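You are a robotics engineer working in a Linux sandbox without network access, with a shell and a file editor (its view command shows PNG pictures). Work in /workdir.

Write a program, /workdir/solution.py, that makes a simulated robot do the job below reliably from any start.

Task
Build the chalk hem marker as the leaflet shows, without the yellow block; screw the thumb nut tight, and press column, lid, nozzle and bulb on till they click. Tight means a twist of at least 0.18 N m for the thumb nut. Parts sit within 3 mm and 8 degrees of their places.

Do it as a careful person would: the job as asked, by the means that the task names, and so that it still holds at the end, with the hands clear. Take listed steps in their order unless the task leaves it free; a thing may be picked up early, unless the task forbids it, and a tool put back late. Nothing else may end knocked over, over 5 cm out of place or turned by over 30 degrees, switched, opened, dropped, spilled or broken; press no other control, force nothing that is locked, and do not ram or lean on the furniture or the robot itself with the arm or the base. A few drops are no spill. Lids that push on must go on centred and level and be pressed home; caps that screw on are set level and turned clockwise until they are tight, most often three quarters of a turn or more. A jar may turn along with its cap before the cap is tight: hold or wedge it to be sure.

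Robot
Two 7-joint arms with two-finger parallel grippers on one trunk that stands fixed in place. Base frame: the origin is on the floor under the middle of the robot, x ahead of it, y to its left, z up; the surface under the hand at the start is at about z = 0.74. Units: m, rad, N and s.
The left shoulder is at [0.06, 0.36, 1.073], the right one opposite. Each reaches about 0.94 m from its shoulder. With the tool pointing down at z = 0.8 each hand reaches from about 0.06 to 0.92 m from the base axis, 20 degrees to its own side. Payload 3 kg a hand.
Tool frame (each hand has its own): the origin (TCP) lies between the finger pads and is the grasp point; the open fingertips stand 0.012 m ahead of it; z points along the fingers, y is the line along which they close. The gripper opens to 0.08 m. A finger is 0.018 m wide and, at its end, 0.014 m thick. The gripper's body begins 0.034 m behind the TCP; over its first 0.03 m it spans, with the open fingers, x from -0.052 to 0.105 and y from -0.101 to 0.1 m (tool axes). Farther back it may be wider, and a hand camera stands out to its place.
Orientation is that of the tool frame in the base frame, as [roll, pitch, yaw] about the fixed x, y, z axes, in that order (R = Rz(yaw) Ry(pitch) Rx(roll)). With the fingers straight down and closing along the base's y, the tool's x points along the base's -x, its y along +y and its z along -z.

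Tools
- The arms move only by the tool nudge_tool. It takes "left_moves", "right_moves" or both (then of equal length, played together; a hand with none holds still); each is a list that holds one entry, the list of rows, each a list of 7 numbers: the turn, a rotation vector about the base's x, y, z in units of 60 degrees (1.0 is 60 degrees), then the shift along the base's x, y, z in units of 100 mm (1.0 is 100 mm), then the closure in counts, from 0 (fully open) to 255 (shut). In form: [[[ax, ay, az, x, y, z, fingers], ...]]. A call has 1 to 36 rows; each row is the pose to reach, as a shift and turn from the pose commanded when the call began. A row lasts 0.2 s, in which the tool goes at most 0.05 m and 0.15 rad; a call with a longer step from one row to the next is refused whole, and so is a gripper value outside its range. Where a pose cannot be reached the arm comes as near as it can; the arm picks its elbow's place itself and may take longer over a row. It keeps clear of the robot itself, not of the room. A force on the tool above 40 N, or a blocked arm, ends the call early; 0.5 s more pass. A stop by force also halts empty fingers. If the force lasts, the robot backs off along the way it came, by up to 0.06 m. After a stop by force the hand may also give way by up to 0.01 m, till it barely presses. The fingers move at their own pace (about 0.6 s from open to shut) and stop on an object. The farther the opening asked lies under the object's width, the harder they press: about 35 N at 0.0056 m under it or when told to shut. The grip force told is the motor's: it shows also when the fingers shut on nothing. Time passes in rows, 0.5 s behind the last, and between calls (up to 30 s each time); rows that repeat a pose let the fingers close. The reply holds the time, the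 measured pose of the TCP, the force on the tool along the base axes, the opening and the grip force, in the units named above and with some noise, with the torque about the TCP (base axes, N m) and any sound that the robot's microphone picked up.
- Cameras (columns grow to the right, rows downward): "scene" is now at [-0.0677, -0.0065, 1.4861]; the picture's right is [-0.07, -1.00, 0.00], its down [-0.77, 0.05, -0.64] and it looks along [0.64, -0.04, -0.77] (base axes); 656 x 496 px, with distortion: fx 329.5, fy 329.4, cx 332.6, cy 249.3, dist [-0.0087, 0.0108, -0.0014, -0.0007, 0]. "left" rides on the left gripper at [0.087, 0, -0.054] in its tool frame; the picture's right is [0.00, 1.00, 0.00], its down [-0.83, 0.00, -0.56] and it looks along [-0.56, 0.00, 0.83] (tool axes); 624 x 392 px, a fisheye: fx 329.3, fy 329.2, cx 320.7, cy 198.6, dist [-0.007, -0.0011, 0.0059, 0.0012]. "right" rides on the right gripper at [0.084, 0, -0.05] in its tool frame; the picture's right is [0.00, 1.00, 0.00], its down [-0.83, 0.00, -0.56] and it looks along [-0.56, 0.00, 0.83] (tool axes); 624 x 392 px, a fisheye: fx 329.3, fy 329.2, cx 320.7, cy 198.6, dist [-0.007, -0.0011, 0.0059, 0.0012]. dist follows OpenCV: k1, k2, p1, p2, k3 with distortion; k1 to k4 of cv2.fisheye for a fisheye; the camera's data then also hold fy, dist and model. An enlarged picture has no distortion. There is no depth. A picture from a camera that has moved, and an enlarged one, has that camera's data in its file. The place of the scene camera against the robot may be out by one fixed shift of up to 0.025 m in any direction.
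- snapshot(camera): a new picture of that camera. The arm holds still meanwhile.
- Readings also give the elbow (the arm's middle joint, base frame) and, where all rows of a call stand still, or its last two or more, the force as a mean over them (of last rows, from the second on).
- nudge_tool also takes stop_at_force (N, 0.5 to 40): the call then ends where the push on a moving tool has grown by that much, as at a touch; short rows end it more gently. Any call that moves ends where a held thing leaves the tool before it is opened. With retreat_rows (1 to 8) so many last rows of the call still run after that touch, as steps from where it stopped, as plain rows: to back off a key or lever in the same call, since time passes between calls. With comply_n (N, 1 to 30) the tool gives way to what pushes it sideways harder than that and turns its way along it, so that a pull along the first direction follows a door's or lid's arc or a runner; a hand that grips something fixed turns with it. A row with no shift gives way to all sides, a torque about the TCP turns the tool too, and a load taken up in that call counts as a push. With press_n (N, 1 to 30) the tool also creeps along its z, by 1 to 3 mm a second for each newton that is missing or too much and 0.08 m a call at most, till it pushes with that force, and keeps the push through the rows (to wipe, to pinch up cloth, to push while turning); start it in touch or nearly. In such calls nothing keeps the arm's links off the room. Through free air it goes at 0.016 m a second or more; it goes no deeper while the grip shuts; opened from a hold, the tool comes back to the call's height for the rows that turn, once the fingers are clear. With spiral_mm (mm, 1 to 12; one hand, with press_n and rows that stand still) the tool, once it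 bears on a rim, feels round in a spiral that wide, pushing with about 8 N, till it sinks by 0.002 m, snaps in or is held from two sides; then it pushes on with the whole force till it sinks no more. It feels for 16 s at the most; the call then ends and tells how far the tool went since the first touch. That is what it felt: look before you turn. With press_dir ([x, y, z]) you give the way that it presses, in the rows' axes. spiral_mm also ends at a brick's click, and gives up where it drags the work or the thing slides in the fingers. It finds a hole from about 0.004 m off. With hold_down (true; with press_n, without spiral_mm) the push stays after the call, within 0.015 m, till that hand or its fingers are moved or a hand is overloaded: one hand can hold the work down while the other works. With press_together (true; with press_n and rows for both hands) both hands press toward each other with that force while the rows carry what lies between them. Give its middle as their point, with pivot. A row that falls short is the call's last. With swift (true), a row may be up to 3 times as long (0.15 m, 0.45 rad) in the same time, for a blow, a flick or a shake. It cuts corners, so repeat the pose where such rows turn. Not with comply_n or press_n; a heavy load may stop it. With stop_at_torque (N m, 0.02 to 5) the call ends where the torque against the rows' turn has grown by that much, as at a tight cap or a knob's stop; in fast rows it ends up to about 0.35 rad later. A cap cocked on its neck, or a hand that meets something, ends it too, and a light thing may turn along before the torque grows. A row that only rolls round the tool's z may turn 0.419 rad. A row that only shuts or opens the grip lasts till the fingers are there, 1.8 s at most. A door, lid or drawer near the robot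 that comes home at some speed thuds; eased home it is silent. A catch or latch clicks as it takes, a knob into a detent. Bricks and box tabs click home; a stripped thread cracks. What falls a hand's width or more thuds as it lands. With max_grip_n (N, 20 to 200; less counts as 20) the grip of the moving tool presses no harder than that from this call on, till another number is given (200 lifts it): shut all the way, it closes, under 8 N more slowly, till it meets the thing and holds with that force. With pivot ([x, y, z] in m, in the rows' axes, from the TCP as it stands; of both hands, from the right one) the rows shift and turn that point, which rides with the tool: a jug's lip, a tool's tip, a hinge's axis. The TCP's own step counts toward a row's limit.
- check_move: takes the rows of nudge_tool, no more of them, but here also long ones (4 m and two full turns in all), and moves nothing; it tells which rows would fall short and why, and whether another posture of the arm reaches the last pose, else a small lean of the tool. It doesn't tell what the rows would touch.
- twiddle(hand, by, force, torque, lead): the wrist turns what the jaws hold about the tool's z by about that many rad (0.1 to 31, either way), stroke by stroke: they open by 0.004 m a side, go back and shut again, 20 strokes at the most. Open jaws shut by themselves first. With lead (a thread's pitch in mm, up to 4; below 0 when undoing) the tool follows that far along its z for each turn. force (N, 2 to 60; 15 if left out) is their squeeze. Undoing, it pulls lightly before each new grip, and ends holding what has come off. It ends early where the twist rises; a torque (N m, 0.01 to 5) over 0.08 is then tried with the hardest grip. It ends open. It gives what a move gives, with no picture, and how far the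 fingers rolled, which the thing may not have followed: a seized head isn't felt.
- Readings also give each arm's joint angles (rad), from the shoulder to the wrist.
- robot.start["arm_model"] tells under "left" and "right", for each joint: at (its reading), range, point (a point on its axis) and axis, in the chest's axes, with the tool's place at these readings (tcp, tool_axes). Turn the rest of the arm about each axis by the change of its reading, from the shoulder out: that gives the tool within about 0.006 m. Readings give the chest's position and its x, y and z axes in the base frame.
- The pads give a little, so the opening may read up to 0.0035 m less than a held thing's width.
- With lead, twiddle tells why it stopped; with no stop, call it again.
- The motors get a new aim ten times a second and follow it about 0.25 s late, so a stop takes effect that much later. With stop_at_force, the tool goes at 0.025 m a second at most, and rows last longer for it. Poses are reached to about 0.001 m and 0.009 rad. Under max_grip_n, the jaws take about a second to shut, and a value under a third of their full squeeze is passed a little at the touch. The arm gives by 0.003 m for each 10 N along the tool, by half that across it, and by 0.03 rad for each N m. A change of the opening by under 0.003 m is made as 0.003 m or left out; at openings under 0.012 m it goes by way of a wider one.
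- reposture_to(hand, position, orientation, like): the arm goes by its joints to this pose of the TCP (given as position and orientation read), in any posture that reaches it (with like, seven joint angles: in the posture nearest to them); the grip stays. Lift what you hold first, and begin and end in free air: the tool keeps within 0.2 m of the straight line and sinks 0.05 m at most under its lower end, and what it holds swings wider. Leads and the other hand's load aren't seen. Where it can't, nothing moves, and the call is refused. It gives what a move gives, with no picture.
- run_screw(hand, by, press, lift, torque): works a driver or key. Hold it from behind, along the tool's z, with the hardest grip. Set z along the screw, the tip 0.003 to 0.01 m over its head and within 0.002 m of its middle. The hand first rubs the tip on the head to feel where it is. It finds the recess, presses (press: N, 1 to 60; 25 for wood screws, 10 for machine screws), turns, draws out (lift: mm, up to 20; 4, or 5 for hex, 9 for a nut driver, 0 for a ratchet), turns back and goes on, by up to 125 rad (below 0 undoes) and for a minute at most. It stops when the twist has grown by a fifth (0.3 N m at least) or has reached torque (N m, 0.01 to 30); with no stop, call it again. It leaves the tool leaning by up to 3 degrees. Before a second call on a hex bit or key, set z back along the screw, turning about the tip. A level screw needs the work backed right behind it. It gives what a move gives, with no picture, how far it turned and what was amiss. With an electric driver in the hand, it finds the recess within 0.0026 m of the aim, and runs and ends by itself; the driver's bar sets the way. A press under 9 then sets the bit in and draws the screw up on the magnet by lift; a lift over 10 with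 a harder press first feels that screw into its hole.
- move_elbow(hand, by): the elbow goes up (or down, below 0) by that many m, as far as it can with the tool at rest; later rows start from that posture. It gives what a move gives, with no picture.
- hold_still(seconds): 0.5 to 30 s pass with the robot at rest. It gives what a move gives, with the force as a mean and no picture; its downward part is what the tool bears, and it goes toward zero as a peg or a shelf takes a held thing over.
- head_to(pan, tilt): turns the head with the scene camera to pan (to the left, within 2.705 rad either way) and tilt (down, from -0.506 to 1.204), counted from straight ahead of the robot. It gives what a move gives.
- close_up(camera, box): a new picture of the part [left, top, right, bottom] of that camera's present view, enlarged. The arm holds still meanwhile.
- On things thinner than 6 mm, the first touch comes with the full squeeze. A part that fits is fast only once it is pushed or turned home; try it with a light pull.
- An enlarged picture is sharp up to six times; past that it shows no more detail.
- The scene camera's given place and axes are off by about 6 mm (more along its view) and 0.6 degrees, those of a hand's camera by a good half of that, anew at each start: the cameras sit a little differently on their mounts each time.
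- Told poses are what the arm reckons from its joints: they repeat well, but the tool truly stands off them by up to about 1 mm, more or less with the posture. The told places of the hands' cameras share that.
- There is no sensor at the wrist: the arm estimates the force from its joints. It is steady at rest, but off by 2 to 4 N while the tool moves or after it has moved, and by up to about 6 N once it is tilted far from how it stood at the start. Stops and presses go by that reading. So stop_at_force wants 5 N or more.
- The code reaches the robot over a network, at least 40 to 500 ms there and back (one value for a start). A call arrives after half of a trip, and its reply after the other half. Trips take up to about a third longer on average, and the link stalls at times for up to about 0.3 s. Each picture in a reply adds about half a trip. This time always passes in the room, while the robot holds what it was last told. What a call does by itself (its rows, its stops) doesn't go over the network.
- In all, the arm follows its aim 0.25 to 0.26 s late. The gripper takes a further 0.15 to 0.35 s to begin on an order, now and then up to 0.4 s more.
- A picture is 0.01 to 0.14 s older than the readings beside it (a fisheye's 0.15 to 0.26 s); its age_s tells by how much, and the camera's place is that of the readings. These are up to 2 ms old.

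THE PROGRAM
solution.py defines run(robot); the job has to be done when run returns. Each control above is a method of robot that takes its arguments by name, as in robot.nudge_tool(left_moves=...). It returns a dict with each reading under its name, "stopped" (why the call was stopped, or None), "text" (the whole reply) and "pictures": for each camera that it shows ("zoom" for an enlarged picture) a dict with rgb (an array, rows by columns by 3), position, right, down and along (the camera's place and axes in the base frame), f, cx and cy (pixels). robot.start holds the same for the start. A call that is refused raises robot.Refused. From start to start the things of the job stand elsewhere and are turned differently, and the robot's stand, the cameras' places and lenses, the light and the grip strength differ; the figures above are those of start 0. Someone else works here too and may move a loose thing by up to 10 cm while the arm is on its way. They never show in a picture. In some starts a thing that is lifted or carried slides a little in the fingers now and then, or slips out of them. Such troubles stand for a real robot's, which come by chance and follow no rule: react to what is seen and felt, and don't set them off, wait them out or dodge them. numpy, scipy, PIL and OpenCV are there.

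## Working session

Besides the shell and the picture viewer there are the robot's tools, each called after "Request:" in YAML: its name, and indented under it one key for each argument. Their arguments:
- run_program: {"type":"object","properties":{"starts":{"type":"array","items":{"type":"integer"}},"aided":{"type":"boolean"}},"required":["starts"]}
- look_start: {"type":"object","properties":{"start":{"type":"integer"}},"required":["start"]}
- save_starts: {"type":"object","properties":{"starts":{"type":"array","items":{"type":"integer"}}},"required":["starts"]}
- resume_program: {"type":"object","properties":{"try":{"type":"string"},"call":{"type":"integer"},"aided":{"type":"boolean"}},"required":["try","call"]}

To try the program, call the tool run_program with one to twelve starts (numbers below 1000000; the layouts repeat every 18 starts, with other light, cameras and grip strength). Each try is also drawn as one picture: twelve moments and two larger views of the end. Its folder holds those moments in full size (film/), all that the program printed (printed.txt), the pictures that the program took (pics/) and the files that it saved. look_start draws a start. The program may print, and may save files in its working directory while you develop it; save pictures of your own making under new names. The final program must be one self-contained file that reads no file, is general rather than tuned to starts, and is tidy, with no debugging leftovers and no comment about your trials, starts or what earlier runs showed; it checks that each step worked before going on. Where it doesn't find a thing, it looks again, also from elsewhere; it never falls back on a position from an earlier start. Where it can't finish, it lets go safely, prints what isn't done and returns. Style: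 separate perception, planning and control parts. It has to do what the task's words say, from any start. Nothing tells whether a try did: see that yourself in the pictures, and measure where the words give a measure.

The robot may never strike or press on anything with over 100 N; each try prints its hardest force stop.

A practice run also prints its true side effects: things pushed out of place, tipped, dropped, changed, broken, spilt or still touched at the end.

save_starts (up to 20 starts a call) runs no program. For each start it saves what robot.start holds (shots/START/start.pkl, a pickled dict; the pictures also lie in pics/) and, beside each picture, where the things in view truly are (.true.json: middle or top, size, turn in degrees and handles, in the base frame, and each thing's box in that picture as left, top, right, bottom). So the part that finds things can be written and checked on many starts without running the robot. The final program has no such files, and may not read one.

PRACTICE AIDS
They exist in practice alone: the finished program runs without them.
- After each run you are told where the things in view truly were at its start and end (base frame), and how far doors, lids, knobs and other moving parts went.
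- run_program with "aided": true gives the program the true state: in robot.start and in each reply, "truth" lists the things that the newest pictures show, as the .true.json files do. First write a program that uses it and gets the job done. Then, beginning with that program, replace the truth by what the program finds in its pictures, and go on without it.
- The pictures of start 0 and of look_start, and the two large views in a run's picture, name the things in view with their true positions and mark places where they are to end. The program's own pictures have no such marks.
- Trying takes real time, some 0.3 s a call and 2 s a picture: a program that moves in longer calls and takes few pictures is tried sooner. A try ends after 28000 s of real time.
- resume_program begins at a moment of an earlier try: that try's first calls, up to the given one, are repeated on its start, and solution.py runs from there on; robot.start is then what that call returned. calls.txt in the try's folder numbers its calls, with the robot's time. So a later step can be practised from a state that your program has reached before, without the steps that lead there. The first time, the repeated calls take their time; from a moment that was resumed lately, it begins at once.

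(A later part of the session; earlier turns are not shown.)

```bash
cd /workdir && ls && wc -l src/*.py dev/*.py && cat build.sh
```

```text
build.sh
dev
pics
resume.py
runs
shots
solution.py
src
src_v1
start0
    23 src/00_head.py
    67 src/10_frames.py
   101 src/20_mesh.py
    78 src/25_parts.py
    86 src/27_world.py
   118 src/28_steps.py
   239 src/30_fit.py
   456 src/35_find.py
   166 src/50_arm.py
   133 src/55_route.py
   270 src/60_grasp.py
   214 src/70_control.py
   264 src/80_look.py
   208 src/85_handle.py
    72 src/90_job.py
    18 dev/_resume.py
  1737 dev/_sol.py
    61 dev/bundle.py
    64 dev/bundle2.py
    10 dev/ed.py
     6 dev/fake.py
     9 dev/lg.py
    63 dev/lib0.py
    23 dev/logs.py
    15 dev/mont.py
    16 dev/parts.py
    45 dev/pm.py
    30 dev/replay.py
     7 dev/sv.py
     8 dev/t.py
    23 dev/t1.py
    31 dev/t10.py
    25 dev/t11.py
    19 dev/t12.py
    14 dev/t2.py
    16 dev/t3.py
    25 dev/t4.py
    34 dev/t5.py
    34 dev/t5b.py
    14 dev/t6.py
    31 dev/t7.py
    27 dev/t8.py
    28 dev/t9.py
    55 dev/tail.py
    31 dev/tools.py
    37 dev/x_gather.py
    25 dev/x_nut.py
    18 dev/x_parts.py
  5094 total
#!/bin/bash
# build.sh [extra files...] -> solution.py  (no args: final)
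cd /workdir; cat src/*.py "$@" > solution.py; python3 -c "import ast;ast.parse(open('solution.py').read())"
```

```bash
cd /workdir && cat src/00_head.py src/10_frames.py src/25_parts.py src/27_world.py src/28_steps.py
```

```text
"""Builds the chalk hem marker with two arms.

The file has five parts: geometry (frames and the shapes of all things),
perception (finding those shapes in pictures), planning (reach, clearance,
grasps and views), control (moving the arms) and the job itself.
Lengths are in metres, except in the tables of shapes, which are in mm.
"""
import copy
import functools
import itertools
from dataclasses import dataclass, replace

import cv2
import numpy as np
from scipy.spatial import ConvexHull, cKDTree
from scipy.spatial.transform import Rotation

MM = 0.001
DEG = np.pi / 180
HANDS = ("left", "right")
X, Y, Z = np.eye(3)


# =============================================================================
# Geometry: frames
# =============================================================================

def unit(v):
    return v / np.maximum(np.linalg.norm(v, axis=-1, keepdims=True), 1e-12)


def turn(vector):
    """Rotation matrix of a rotation vector."""
    return Rotation.from_rotvec(vector).as_matrix()


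def turn_vector(matrix):
    return Rotation.from_matrix(matrix).as_rotvec()


def swing(a, b):
    """The shortest rotation that takes direction a to direction b."""
    axis = np.cross(a, b)
    return turn(unit(axis) * np.arctan2(np.linalg.norm(axis), np.dot(a, b)))


def frame(position=(0, 0, 0), rotation=None):
    pose = np.eye(4)
    pose[:3, 3] = position
    if rotation is not None:
        pose[:3, :3] = rotation
    return pose


def inverse(pose):
    return frame(-pose[:3, :3].T @ pose[:3, 3], pose[:3, :3].T)


def carry(pose, points):
    """Points given in a frame, expressed in that frame's parent."""
    return np.asarray(points) @ pose[:3, :3].T + pose[:3, 3]


def shifted(pose, shift):
    return frame(pose[:3, 3] + shift, pose[:3, :3])


def turned(pose, rotation, about):
    """The pose after a rotation about a point, both in the parent frame."""
    return frame(about + rotation @ (pose[:3, 3] - about), rotation @ pose[:3, :3])


def level(pose):
    """The nearest pose whose z is upright."""
    return frame(pose[:3, 3], swing(pose[:3, 2], Z) @ pose[:3, :3])


def angle_between(a, b):
    return float(np.arccos(np.clip(np.dot(unit(a), unit(b)), -1, 1)))


def heading(pose):
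    return float(np.arctan2(pose[1, 0], pose[0, 0]))


def ramp(value, low, high):
    """0 at low, 1 at high, linear between; low may be the larger."""
    return np.clip((value - low) / (high - low), 0, 1)


def resampled(polygon, pieces):
    """The polygon with each side cut into so many pieces, to loft it to a round outline."""
    ends = np.roll(polygon, -1, 0)
    return np.array([a + (b - a) * k / pieces for a, b in zip(polygon, ends) for k in range(pieces)])


def square_tube(half, height, colour, fillet=0.65):
    return lathe([(half, 0), (half, height), (7.5, height), (7.5, 0)], colour, oblong, fillet=fillet, hollow=True)


def square_peg(half, chamfer, bottom, top, at):
    return lathe([(half, bottom), (half, top - chamfer), (half - chamfer, top)], "any", oblong, at=at)


def rounded_bar(half_x, half_y, bottom, top, radius, colour):
    steps = [(radius * (1 - np.sin(a * DEG)), radius * (1 - np.cos(a * DEG))) for a in (10, 35, 62, 90)]
    levels = [(inset, bottom + rise) for inset, rise in steps] + [(inset, top - rise) for inset, rise in steps[::-1]]
    return loft([(oblong(half_x - inset, half_y - inset, radius - inset), z) for inset, z in levels], colour)


# Each shape has its origin in the middle of its underside and stands as it does in the marker.
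BASE_TOP = 13.1
BASE_PEG, CUP, NOZZLE_PEG, BULB_PEG = (48, 12), (-44, 4), (-44, -36), (-92, 4)
PLATE = [(-14, 19.9), (-29, 26.9), (-100.6, 20.6), (-105.5, 15.8), (-105.5, -12.2), (-56, -47.9), (-30.3, -47.9),
         (-14, -13.7)]
FAN = [(4.9, -9), (-4.9, -9), (-11.9, -33), (-11.9, -35.9), (11.9, -35.9), (11.9, -33)]
BULB = [(8.95, 0), (8.95, 12), (7.95, 12.01), (9.55, 14), (12.5, 18), (15.7, 23), (17.8, 28), (18.9, 33),
        (19, 38), (18.15, 43), (16.5, 47), (13.5, 51), (9.3, 54), (3, 55.9)]
NOZZLE = [(resampled(oblong(half), 6), z) for half, z in ((4.4, 10), (4.4, 0), (9, 0), (9, 49))] \
    + [(np.roll(disc(radius, 24), -3, 0), z) for radius, z in ((4.15, 49), (3.45, 48.3), (3.45, 40))]
SHAPES = {
    "base": Shape(prism(oblong(79.8, 54.85, 14.1), 2.7, BASE_TOP, "green", fillet=0.6),
                  prism(oblong(65, 40), 0, 2.7, "any"),
                  square_peg(7, 1.55, BASE_TOP, 28, BASE_PEG), spacing=4 * MM),
    "column": Shape(prism(oblong(14.1), 0, 18, "any", fillet=0.7),
                    lathe([(7, 18), (7, 108), (5, 110)], "cream", oblong),
                    lathe([(3, 110), (3, 123.5), (2, 125)], "any")),
    "blue block": Shape(square_tube(13, 28, "blue")),
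    "red block": Shape(square_tube(13, 14.1, "red")),
    "yellow block": Shape(square_tube(13, 20, "brass")),
    "carriage": Shape(square_tube(13.95, 30, "green", fillet=0.8),
                      prism(PLATE, 0, 5, "green", fillet=1),
                      lathe([(19.5, 5), (19.5, 15.1), (16.7, 15.1), (16.7, 5)], "green", at=CUP, hollow=True, fillet=0.5),
                      square_peg(4, 1.2, 5, 15, NOZZLE_PEG),
                      lathe([(3.95, 5), (3.95, 12.4), (2.8, 15)], "brass", at=BULB_PEG)),
    "sleeve": Shape(square_tube(11.9, 22.1, "black")),
    "nut": Shape(loft([(resampled(disc(15.1, 12), 3), 0), (resampled(disc(15.1, 12), 3), 11.05),
                       (disc(3.3, 36), 11.05), (disc(3.3, 36), 0)], "brass", hollow=True)),
    "jar": Shape(lathe([(14.7, 0), (16, 1.6), (16, 13), (16, 27), (16, 34), (13.5, 34), (13.5, 41), (12.7, 42),
                        (10.75, 42), (10.75, 26)], ["white"] * 2 + ["blue"] + ["white"] * 5 + ["any"])),
    "sieve": Shape(lathe([(8.85, 0), (9.8, 0.95), (9.8, 13), (8.75, 13), (8.75, 10.5)], "brass")),
    "lid": Shape(lathe([(17.2, 0), (17.2, 14), (16.2, 15), (4.15, 15), (3.45, 14.3), (3.45, 8), (14, 8), (14, 0)],
                       "black", hollow=True)),
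    "nozzle": Shape(loft(NOZZLE, "cream"), prism(FAN, 0, 6.1, "cream", fillet=0.9)),
    "pipe": Shape(rounded_bar(6, 27, 8, 20, 2.5, "brass"),
                  *[lathe([(1.8, 0), (2.75, 1.9), (2.75, 8)], "brass", at=(0, y)) for y in (-20, 20)]),
    "bulb": Shape(lathe(BULB, ["black"] * 2 + ["red"] * 11)),
}

FINGER = Shape(prism([(9, 0), (9, 14), (-9, 14), (-9, 0)], -6.5, 10, "black"),
               loft([([(10.5, 14), (10.5, 26), (-10.5, 26), (-10.5, 14)], -34),
                     ([(10.3, 16), (10.3, 26), (-10.3, 26), (-10.3, 16)], -22),
                     ([(9, 8), (9, 16), (-9, 16), (-9, 8)], -6.5)], "any"))
OPEN_PADS = Shape(*[loft([(side * (oblong(8.8, thick / 2) + (0, 40.05 + thick / 2)), z)
                          for thick, z in ((8.53, -5.2), (9.77, 9.8))], "black") for side in (1, -1)])
PAD_MIDDLE, PAD_HALF = 3 * MM, 8.8 * MM     # the middle of a pad lies this far ahead of the TCP
PALM = Shape(prism(oblong(21, 102), -100, -33, "any"), spacing=20 * MM)


def finger_poses(gap):
    return [frame(side * gap / 2 * Y, np.diag([side, side, 1.0])) for side in (1, -1)]


def hand_bodies(tool, gap):
    """The parts of a hand that its own camera sees."""
    return [(FINGER, tool @ pose) for pose in finger_poses(gap)] + [(PALM, tool)]


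# The work board: origin in the middle of its top, x across it (away from the robot), y along it.
BOARD_HALF = np.array([0.16, 0.40])
BOARD_THICKNESS = 0.009
BOARD_TOP = 0.749
BOARD = Shape(prism(oblong(*BOARD_HALF / MM), -0.2, 0, "grey"), spacing=50 * MM)
BOARD_RIM = np.c_[resampled(oblong(*BOARD_HALF), 200), np.zeros(800)]
SHAPES["rests"] = Shape(prism(oblong(32, 14), 0, 12, "wood", at=(90, -270)),
                        lathe([(3.5, 0), (3.5, 9)], "wood", at=(92, -160)))

# The leaflet leans back on its stand: origin on the table under its lower edge, x away from the robot.
LEAFLET_SHEET = frame(rotation=turn(30 * DEG * Y))
LEAFLET_COLUMNS = np.linspace(-201.5, 201.5, 6) * MM      # the lines between its panels, on the sheet
LEAFLET_ROWS = np.linspace(12, 274, 4) * MM
SHAPES["leaflet"] = Shape(loft([(oblong(96, 210) + (96, 0), 0), (oblong(3, 210) + (156, 0), 265)], "any"),
                          spacing=7 * MM)


DECKS = {"base": ((0, 0, BASE_TOP), (80, 55)), "carriage": ((-58, -8, 5), (47, 34))}


class World:
    """What is known of the table: the board's pose, and the poses of the things that were found."""

    def __init__(self, board):
        self.board = board
        self.poses = {"rests": board}
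        self.built = ["base"]       # the parts that are together
        self.doubtful = set()       # the loose parts that need a closer look before they are taken

    def bodies(self, without=()):
        return [(SHAPES[name], pose) for name, pose in self.poses.items() if name not in without]

    def screens(self, without=()):
        """All that can hide something from a camera."""
        return self.bodies(without) + [(BOARD, shifted(self.board, -MM * Z))]

    def middle(self, name):
        return carry(self.poses[name], SHAPES[name].middle)

    def off_board(self, points):
        """How far points lie outside the board's outline (below 0: inside)."""
        return (np.abs(carry(inverse(self.board), points)[..., :2]) - BOARD_HALF).max(-1)

    def floor(self, points):
        """Height of the board, or of the table beside it, under points."""
        return self.board[2, 3] - BOARD_THICKNESS * (self.off_board(points) > 0)

    def decks(self):
        """The plates of the marker on which a part may come to lie: the middle of each top, and its half sizes."""
        return [(self.poses[name] @ frame(np.array(middle) * MM), np.array(half) * MM)
                for name, (middle, half) in DECKS.items() if name in self.built and name in self.poses]

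    def over_ground(self, points):
        """Distance of points from the table, the board and the decks (below 0: inside)."""
        distance = points[..., 2] - (self.board[2, 3] - BOARD_THICKNESS)
        for top, half in [(self.board, BOARD_HALF)] + self.decks():
            local = carry(inverse(top), points)
            beside, above = (np.abs(local[..., :2]) - half).max(-1), np.maximum(local[..., 2], -12 * MM - local[..., 2])
            outside = np.hypot(np.maximum(beside, 0), np.maximum(above, 0))
            distance = np.minimum(distance, outside + np.minimum(np.maximum(beside, above), 0))
        return distance

    def rested(self, shape, pose):
        """The pose raised or lowered till the shape just touches the board or the table."""
        points = carry(pose, shape.probes)
        return shifted(pose, (self.floor(points) - points[:, 2]).max() * Z)

    def without(self, names):
        """A copy that knows nothing of these things."""
        world = World(self.board)
        world.poses = {name: pose for name, pose in self.poses.items() if name not in names}
        world.built = [name for name in self.built if name not in names]
        return world

    def move(self, motion):
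        self.board = motion @ self.board
        self.poses = {name: motion @ pose for name, pose in self.poses.items()}

    def correct(self, name, pose):
        """Takes a built part's new place and heading; the others follow it along the board."""
        old = self.poses[name]
        spin = turn(turn_vector(pose[:3, :3] @ old[:3, :3].T)[2] * Z)
        motion = turned(frame((pose - old)[:3, 3] * (1, 1, 0)), spin, pose[:3, 3])
        self.poses.update({other: motion @ self.poses[other] for other in self.built})


ROUND = 24      # the symmetry that stands for a round thing


@dataclass
class Pinch:
    """Two faces by which the pads may take a part (lengths in mm)."""
    width: float
    low: float              # the stretch of the part's height that they cover
    high: float
    breadth: float = 0      # half their breadth; 0 on a round part
    spin: float = 0         # the pads close along the part's y, turned so many degrees about its z
    tip: float = 0          # and tipped by so many toward its z


@dataclass
class Step:
    """One step of the leaflet (lengths in mm)."""
    name: str
    on: str                 # the part that takes it
    place: tuple            # its origin in that part's frame
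    entry: float            # how far over its place it first meets what guides it
    symmetry: int           # how many turns about its axis leave it alike
    pinches: list
    drop: float = 0         # how far it may slide down its guide once it is let go
    fixing: str = "rests"   # or "clicks", or "screws"
    righting: float = 20    # let go with this lean (degrees), it settles on its foot

    @property
    def reach(self):
        """How far over its place (m) the part may be when it has gone in as far as it goes freely."""
        return {"rests": self.drop + 2.5, "clicks": 5, "screws": 8.5}[self.fixing] * MM


def square(width, low, high):
    return [Pinch(width, low, high, width / 2, spin) for spin in (0, 90)]


STEPS = [
    Step("column", "base", (*BASE_PEG, 14), 14, 4, square(14, 70, 107)[:1], fixing="clicks", righting=0),
    Step("blue block", "column", (0, 0, 18), 107, 4, square(26, 0, 28)[:1], drop=48),
    Step("red block", "column", (0, 0, 46), 79, 4, square(26, 0, 14)[:1], drop=34),
    Step("carriage", "column", (0, 0, 60), 65, 1, square(28, 12, 30), drop=4, righting=10),
    Step("sleeve", "column", (0, 0, 90), 35, 4, square(24, 0, 22)[:1]),
    Step("nut", "column", (0, 0, 112), 13, ROUND, [Pinch(29.5, 0, 11)], fixing="screws", righting=30),
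    Step("jar", "carriage", (*CUP, 5), 10, ROUND, [Pinch(32, 12, 34)], righting=10),
    Step("sieve", "jar", (0, 0, 26), 16, ROUND, [Pinch(19.6, 1, 13)], drop=13, righting=30),
    Step("lid", "jar", (0, 0, 34), 8, ROUND, [Pinch(34.4, 0, 14)], fixing="clicks", righting=30),
    Step("nozzle", "carriage", (*NOZZLE_PEG, 5), 10, 1, square(18, 16, 49), fixing="clicks", righting=5),
    Step("pipe", "carriage", (-44, -16, 46), 8, 2, [Pinch(12, 10, 18, 10, 90), Pinch(54, 10, 18, 4)], righting=0),
    Step("bulb", "carriage", (*BULB_PEG, 5), 10, ROUND,
         [Pinch(38, 30, 41), Pinch(39.5, 31, 40, tip=25), Pinch(39.5, 31, 40, tip=-25), Pinch(56, 24, 32, 4, tip=90)],
         fixing="clicks", righting=0),
]
STEP_OF = {step.name: step for step in STEPS}
SYMMETRY = {"base": 1, "yellow block": 4, **{step.name: step.symmetry for step in STEPS}}
GIVE = {"bulb": 16 * MM}        # how far a soft part yields in a grip
TWO_WAY_UP = ("blue block", "red block", "yellow block", "sleeve", "nut")
MAIN_COLOUR = {name: COLOURS[np.bincount(SHAPES[name].point_colours)[1:].argmax() + 1] for name in SYMMETRY}
MAIN_COLOUR["jar"] = "blue"


def spins(symmetry):
    """The poses about z that leave a part of this symmetry alike."""
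    return np.array([frame(rotation=turn(2 * np.pi * k / symmetry * Z)) for k in range(symmetry)])


def nearest_spin(pose, symmetry, like):
    """The same part, with its frame spun to agree best with another frame."""
    local = pose[:3, :3].T @ like[:3, :3]
    angle = np.arctan2(local[1, 0] - local[0, 1], local[0, 0] + local[1, 1])
    if symmetry != ROUND:
        angle = np.round(angle * symmetry / (2 * np.pi)) * 2 * np.pi / symmetry
    return pose @ frame(rotation=turn(angle * Z))


def seat_of(step, world):
    """Where a step's part belongs, going by the parts that take it."""
    seat = world.poses[step.on] @ frame(np.array(step.place) * MM)
    if step.name == "pipe":
        ends = [carry(world.poses[name], (0, 0, SHAPES[name].corners[:, 2].max())) for name in ("lid", "nozzle")]
        middle = np.mean(ends, 0)
        rotation = swing(seat[:3, 1], unit(ends[0] - ends[1])) @ seat[:3, :3]
        return frame(middle - step.entry * MM * rotation[:, 2], rotation)
    return seat


def guide_spots(step, world):
    """For each part that takes a step's part, points round the top of its peg or mouth."""
    seat = seat_of(step, world)
    top = carry(seat, step.entry * MM * Z)
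    spots = {}
    for name in ("lid", "nozzle") if step.name == "pipe" else (step.on,):
        points = carry(world.poses[name], SHAPES[name].corners)
        points = points[np.abs(points[:, 2] - top[2]) < 2.5 * MM]
        spots[name] = points[np.linalg.norm(points - top, axis=1) < (0.04 if step.name == "pipe" else 0.021)]
    return spots


def alike(name, pose, like):
    """The pose of the same lying part that is nearest to another, going by the part's symmetry."""
    poses = [pose]
    if name in TWO_WAY_UP:
        poses.append(pose @ turned(np.eye(4), turn(np.pi * X), SHAPES[name].middle))
    return nearest_spin(max(poses, key=lambda option: option[:3, 2] @ like[:3, 2]), SYMMETRY[name], like)


def apart(name, first, second):
    """How far any point of a part is from itself at another pose."""
    corners = SHAPES[name].corners
    return np.linalg.norm(carry(alike(name, first, second), corners) - carry(second, corners), axis=1).max()


def midway(name, first, second):
    second, middle = alike(name, second, first), SHAPES[name].middle
    rotation = turn(turn_vector(second[:3, :3] @ first[:3, :3].T) / 2) @ first[:3, :3]
    return frame((carry(first, middle) + carry(second, middle)) / 2 - rotation @ middle, rotation)
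```

```bash
cd /workdir && cat src/50_arm.py src/55_route.py
```

```text
# =============================================================================
# Planning: reach and clearance
# =============================================================================

class ArmModel:
    """Forward and inverse kinematics of one arm, for many poses at once."""

    REST = np.array([0.15, 0.1, 0.0, 2.0, 0.0, 1.1, 0.0])
    LOW = np.array([-1.9, -1.5, -1.4, 0.62, -1.9, 0.12])       # the postures that plans keep to
    HIGH = np.array([1.9, 1.55, 1.4, 2.7, 1.9, 2.9])

    def __init__(self, told, chest):
        self.zero = np.array(told["at"])
        self.roll_range = np.array(told["range"][6])
        self.points = np.array(told["point"]) + chest
        self.axes = unit(np.array(told["axis"]))
        self.tool = frame(np.array(told["tcp"]) + chest, np.array(told["tool_axes"]).T)
        self.roll_sign = np.sign(self.axes[6] @ self.tool[:3, 2])
        self.shoulder = self.points[0]
        self.solved = {}
        self.shunned = []       # tool poses at which something went wrong

    def forward(self, joints):
        """Tool poses, and the points and axes of the joints, for rows of joint angles."""
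        count = len(joints)
        rotation, shift = np.tile(np.eye(3), (count, 1, 1)), np.zeros((count, 3))
        points, axes = np.zeros((2, count, 7, 3))
        for k, (point, axis) in enumerate(zip(self.points, self.axes)):
            points[:, k], axes[:, k] = rotation @ point + shift, rotation @ axis
            angle = (joints[:, k] - self.zero[k])[:, None, None]
            cross = np.cross(np.eye(3), axis)
            rotation = rotation @ (np.eye(3) + np.sin(angle) * cross + (1 - np.cos(angle)) * cross @ cross)
            shift = points[:, k] - rotation @ point
        poses = np.tile(np.eye(4), (count, 1, 1))
        poses[:, :3, :3], poses[:, :3, 3] = rotation, shift
        return poses @ self.tool, points, axes

    def solve(self, poses, seed=None, rounds=30):
        """Joint angles for tool poses, and how comfortably each is reached (below 0: not at all)."""
        poses = np.asarray(poses).reshape(-1, 4, 4)
        joints = np.tile(self.REST if seed is None else seed, (len(poses), 1))
        for k in range(rounds):
            reached, points, axes = self.forward(joints)
            error = np.c_[poses[:, :3, 3] - reached[:, :3, 3], 0.3 * np.cross(reached[:, :3, 2], poses[:, :3, 2])]
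            jacobian = np.concatenate([np.cross(axes, reached[:, None, :3, 3] - points), 0.3 * axes], 2)[:, :6]
            jacobian[..., 3:] -= reached[:, None, :3, 2] * np.sum(jacobian[..., 3:] * reached[:, None, :3, 2], 2,
                                                                  keepdims=True)
            ease = (self.REST - joints)[:, :6] * [0.1, 0, 0.25, 0, 0.1, 0.05] * (k < rounds - 6)
            rest = error - np.einsum("njk,nj->nk", jacobian, ease)
            gram = jacobian.transpose(0, 2, 1) @ jacobian + 3e-4 * np.eye(6)
            step = ease + (jacobian @ np.linalg.solve(gram, rest[..., None]))[..., 0]
            step *= np.minimum(1, 0.4 / np.maximum(np.abs(step).max(1, keepdims=True), 1e-9))
            joints[:, :6] = np.clip(joints[:, :6] + step, self.LOW - 0.1, self.HIGH + 0.1)
        reached = self.forward(joints)[0]
        local = reached[:, :3, :3].transpose(0, 2, 1) @ poses[:, :3, :3]
        roll = joints[:, 6] + self.roll_sign * np.arctan2(local[:, 1, 0], local[:, 0, 0])
        middle = self.roll_range.mean()
        joints[:, 6] = (roll - middle + np.pi) % (2 * np.pi) + middle - np.pi
        margins = np.c_[joints[:, :6] - self.LOW, self.HIGH - joints[:, :6],
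                        np.ptp(self.roll_range) / 2 - 0.25 - np.abs(joints[:, 6] - middle)]
        missed = (np.linalg.norm(reached[:, :3, 3] - poses[:, :3, 3], axis=1) > 1 * MM) | (local[:, 2, 2] < 0.9999)
        return joints, np.where(missed, -1.0, margins.min(1))

    @staticmethod
    def cells(poses):
        """Keys that are equal for tool poses so close that one posture stands for all."""
        return np.c_[poses[:, :3, 3] / 0.015, poses[:, :3, 2] * 30, poses[:, :3, 0] * 30].round()

    def posture(self, pose):
        """Like solve, for one pose and only roughly."""
        key = tuple(self.cells(pose[None])[0])
        if key not in self.solved:
            self.solved[key] = [result[0] for result in self.solve(pose)]
        return self.solved[key]

    def distrust(self, poses):
        """For each tool pose, how many of the shunned ones it is like."""
        return sum((np.linalg.norm(poses[:, :3, 3] - other[:3, 3], axis=1) < 0.02)
                   & (np.sum(poses[:, :3, :3] * other[:3, :3], (1, 2)) > 1 + 2 * np.cos(20 * DEG)) for other in self.shunned)

    def limb_balls(self, joints):
        """Centres of the balls (LIMB_RADIUS) that hold the forearm and the wrist."""
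        points = self.forward(joints.reshape(-1, 7))[1]
        shares = np.array([0, 0.2, 0.4, 0.6])[:, None]
        forearm = points[:, None, 5] + shares * (points[:, None, 3] - points[:, None, 5])
        return forearm.reshape(*joints.shape[:-1], 4, 3)


LIMB_RADIUS = 0.085
OPEN = 0.08         # the widest opening of the fingers
FINGERTIP = 0.012   # how far their tips stand ahead of the TCP


CAMERA_TURN = turn(-34 * DEG * Y)
HAND_BODY = np.array([[(-20, -102, -60), (20, 102, -34)],         # palm
                      [(-30, -102, -112), (30, 102, -60)],
                      [(-52, -18, -78), (-20, 18, -39)],          # box beside the palm
                      [(20, -8, -104), (56, 8, -78)],             # camera stalk
                      [(56, -8, -90), (86, 8, -62)],
                      [(-46, -90, -150), (46, 90, -100)],         # flange and wrist
                      [(-55, -55, -290), (55, 55, -150)]]) * MM
CAMERA_BOX = np.array([[(-13, -15, -28), (13, 15, 0)]]) * MM      # along the camera's axes, from its lens
CAMERA_PLACE = frame((0.085, 0, -0.052), CAMERA_TURN)


def finger_boxes(gap):
    """The fingers as boxes in the tool frame (lowest and highest corners); the first two are the tips."""
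    half = gap / 2 / MM
    finger = np.array([[(-9, half, -7), (9, half + 14.5, 12)],
                       [(-10, half + 7, -16), (10, half + 22, -7)],
                       [(-10.5, half + 12, -34), (10.5, half + 26.5, -16)]])
    mirrored = finger.copy()
    mirrored[:, :, 1] = -finger[:, ::-1, 1]
    return np.stack([finger, mirrored], 1).reshape(-1, 2, 3) * MM


def box_distances(boxes, points):
    """For each box, its distance to the nearest of the points (0 if one is inside)."""
    if not len(points):
        return np.full(len(boxes), 1.0)
    boxes, points = boxes.astype(np.float32), points.astype(np.float32)
    outside = np.maximum(np.maximum(boxes[:, None, 0] - points, points - boxes[:, None, 1]), 0)
    return np.sqrt(np.einsum("bpk,bpk->bp", outside, outside).min(1))


def box_corners(boxes):
    picks = np.array(list(itertools.product((0, 1), repeat=3)))
    return boxes[:, picks, np.arange(3)]


class Obstacles:
    """The surfaces that a hand must keep clear of."""

    def __init__(self, world, without=(), extra=()):
        self.world = world
        bodies = world.bodies(without) + list(extra)
        clouds = [carry(pose, shape.points) for shape, pose in bodies] + [carry(world.board, BOARD_RIM)]
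        self.points = np.concatenate(clouds)
        self.tree = cKDTree(self.points)

    def _distances(self, boxes, pose, points):
        corners = carry(pose, box_corners(boxes))
        above = (corners[..., 2] - self.world.floor(corners)).min(1)
        local = carry(inverse(pose), points)
        near = np.all((local > boxes[:, 0].min(0) - 0.04) & (local < boxes[:, 1].max(0) + 0.04), 1)
        return np.minimum(np.minimum(above, 0.04), box_distances(boxes, local[near]))

    def room(self, tool, gap, cargo=None):
        """Clearances, up to 4 cm: of the fingers, of the rest of the hand, and of a (shape, hold) cargo."""
        points = self.points[np.linalg.norm(self.points - carry(tool, (0, 0, -0.06)), axis=1) < 0.3]
        fingers = self._distances(finger_boxes(gap), tool, points).min()
        body = min(self._distances(HAND_BODY, tool, points).min(),
                   self._distances(CAMERA_BOX, tool @ CAMERA_PLACE, points).min())
        if cargo is None:
            return fingers, body, 0.04
        shape, hold = cargo
        box = np.array([[shape.corners.min(0), shape.corners.max(0)]])
        return fingers, body, self._distances(box, tool @ hold, points).min()

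    def limb_room(self, model, joints):
        """Clearance of the forearm, for each row of joint angles."""
        balls = model.limb_balls(joints)
        nearest = self.tree.query(balls, distance_upper_bound=0.2)[0]
        return np.minimum(nearest, balls[..., 2] - self.world.floor(balls)).min(-1) - LIMB_RADIUS


# =============================================================================
# Planning: routes and viewpoints
# =============================================================================

DOWN = np.diag([-1.0, 1.0, -1.0])     # the tool pointing down, its camera toward the robot
ROW_SHIFT, ROW_TURN = 0.045, 0.14     # the longest steps of a row
CARRY_SHIFT = 0.032                   # and with a part in the hand


def between(start, goal, shares, roll=None):
    """Poses on the straight way from start to goal; roll is the turn about the tool's z on the way."""
    lean = turn_vector(swing(start[:3, 2], goal[:3, 2]))
    if roll is None:
        roll = short_roll(start, goal)
    return [frame(start[:3, 3] + s * (goal[:3, 3] - start[:3, 3]), turn(s * lean) @ start[:3, :3] @ turn(s * roll * Z))
            for s in shares]


def short_roll(start, goal):
    rest = (swing(start[:3, 2], goal[:3, 2]) @ start[:3, :3]).T @ goal[:3, :3]
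    return np.arctan2(rest[1, 0], rest[0, 0])


def straight(start, goal, step=ROW_SHIFT):
    """Rows from start to goal."""
    angle = np.hypot(angle_between(start[:3, 2], goal[:3, 2]), short_roll(start, goal))
    rows = int(np.ceil(max(np.linalg.norm(goal[:3, 3] - start[:3, 3]) / step, angle / ROW_TURN - 0.03, 1e-6)))
    return between(start, goal, np.arange(1, rows + 1) / rows)


def eased(start, rows):
    """The rows with the first and the last at half speed."""
    first = between(start, rows[0], [0.5]) + rows
    return first[:-1] + between(first[-2], first[-1], [0.5, 1])


def plan_route(model, joints, start, goal, obstacles, gap, cargo=None):
    """Rows that take the tool up, across and down to the goal clear of everything, or None.

    A part is carried slowly and no higher than need be, so that it would not fall far.
    """
    bearings = [np.arctan2(*(pose[:2, 3] - model.shoulder[:2])[::-1]) for pose in (start, goal)]
    wanted = model.roll_sign * (model.solve(goal)[0][0, 6] - joints[6]) - (bearings[1] - bearings[0])
    roll = short_roll(start, goal)
    roll += 2 * np.pi * np.round((wanted - roll) / (2 * np.pi))
    angle = np.hypot(roll, angle_between(start[:3, 2], goal[:3, 2]))
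    distance = np.linalg.norm((goal - start)[:2, 3])
    ends = min(min(obstacles.room(pose, gap, cargo)) for pose in (start, goal))
    margin = min(0.018 if cargo else 0.028, max(0.8 * ends, 0.3 * (distance + 0.1 * angle)))
    step, lowest = CARRY_SHIFT if cargo else ROW_SHIFT, min(start[2, 3], goal[2, 3])

    def clear(pose, least):
        return min(obstacles.room(pose, gap, cargo)) >= least

    def lifted(pose, height):
        return shifted(pose, (height - pose[2, 3]) * Z)

    def righted(pose, share):
        return turned(pose, turn(share * turn_vector(swing(pose[:3, 2], unit(0.15 * X - Z)))), pose[:3, 3])

    for detour, rise, righting in ((0, 0, 0), (0, 0, 1), (0, 0.05, 1), (0.4, 0, 0), (0.4, 0.08, 1), (0.7, 0.15, 1)):
        bow = detour * (np.r_[model.shoulder[:2] + (0.42, 0), 0] - (start + goal)[:3, 3] / 2) * (1, 1, 0)
        length = distance + np.pi * np.linalg.norm(bow)
        shares = np.linspace(0, 1, int(np.ceil(max(length / (0.8 * step), angle / ROW_TURN, 1))) + 1)
        track = [righted(shifted(pose, swell * bow), righting * min(1.5 * swell, 1))
                 for swell, pose in zip(np.sin(np.pi * shares), between(start, goal, shares, roll))]
        levels = [(lowest if cargo else pose[2, 3]) + rise + np.arange(0, 0.3, 0.01) for pose in track]
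        floors = np.array([next((z for z in heights if clear(lifted(pose, z), margin)), heights[-1])
                           for pose, heights in zip(track, levels)])
        floors[[0, -1]] = np.maximum(floors[[0, -1]], (start[2, 3], goal[2, 3]))
        heights = (floors - (1.2 if cargo else 0.6) * max(length, 0.1 * angle) * np.abs(shares[:, None] - shares)).max(1)
        corners = [start] + [lifted(pose, z) for pose, z in zip(track, heights)] + [goal]
        rows = [row for a, b in zip(corners, corners[1:]) if not np.allclose(a, b, atol=1e-4) for row in straight(a, b, step)]
        rows = eased(start, rows or [goal])
        if all(clear(row, min(0.7 * ends, 4 * MM)) for row in rows):
            solved, comfort = model.solve(rows)
            if comfort.min() > -0.1 and obstacles.limb_room(model, solved).min() > -0.01:
                return rows
    return None


def plan_view(model, mount, tool, target, distance, obstacles, bodies, gap, avoid=(), slant=34 * DEG, margin=0.025):
    """A tool pose from which the hand's camera sees the target, or None.

    The view is about slant off the vertical, and comes from another side than the directions to avoid.
    """
    poses, costs = [], []
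    for yaw, pitch, stretch in itertools.product(np.arange(0, 360, 20) * DEG, np.array([-25, -12, 0, 12, 25]) * DEG,
                                                 (1.0, 1.3, 1.7)):
        rotation = turn(yaw * Z) @ turn(pitch * Y) @ DOWN
        along = rotation @ mount[:3, 2]
        pose = frame(target - distance * stretch * along - rotation @ mount[:3, 3], rotation)
        crowding = sum(ramp(angle_between(along, other), 50 * DEG, 0) for other in avoid)
        way = np.linalg.norm(pose[:3, 3] - tool[:3, 3]) + 0.1 * abs(short_roll(tool, pose))
        poses.append(pose)
        costs.append(way + 0.5 * abs(angle_between(along, -Z) - slant) + 0.6 * (stretch - 1) + 1.5 * crowding)
    joints, comfort = model.solve(poses)
    for k in np.argsort(np.array(costs) + 0.8 * ramp(comfort, 0.6, 0.1) + model.distrust(np.array(poses))):
        if comfort[k] < 0.1 or min(obstacles.room(poses[k], gap)) < margin or obstacles.limb_room(model, joints[k]) < 0:
            continue
        if not hidden(carry(poses[k], mount[:3, 3]), target[None], bodies)[0]:
            return poses[k]
    return None


def plan_sight(model, mount, hover, spots, obstacles, bodies, gap, cargo):
    """The pose near a hovering one from which the hand's camera best sees some spots, past what the hand holds."""
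    back, side = unit(np.cross(Z, hover[:3, 1])), hover[:3, 1]
    options = []
    for x, y, z in itertools.product((12, 30, 55, 0), (0, 30, -30, 60, -60), (0, 20)):
        shift = (x * back + y * side + z * Z) * MM
        pose = shifted(hover, shift)
        camera = pose @ mount
        local = carry(inverse(camera), spots)
        unseen = hidden(camera[:3, 3], spots, bodies + hand_bodies(pose, gap) + [(cargo[0], pose @ cargo[1])]) \
            | np.any(np.abs(local[:, :2]) > local[:, 2:] * (1.1, 0.75), 1)
        options.append((np.linalg.norm(shift - 8 * MM * back) + 0.15 * unseen.mean(), pose))
    for _, pose in sorted(options, key=lambda option: option[0]):
        if min(obstacles.room(pose, gap, cargo)) > 4 * MM and model.posture(pose)[1] > 0:
            return pose
    return hover


def plan_upright(model, tool, position, obstacles, gap):
    """A pose with the fingers straight down at a position, rolled like the tool as far as there is room; or None."""
    poses = np.array([frame(position, turn(yaw * DEG * Z) @ DOWN) for yaw in range(0, 360, 15)])
    comfort = model.solve(poses)[1]
    for k in np.argsort([abs(short_roll(tool, pose)) for pose in poses] + 3 * ramp(comfort, 0.3, 0)):
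        if comfort[k] > 0 and min(obstacles.room(poses[k], gap)) > 1 * MM:
            return poses[k]
    return None
```

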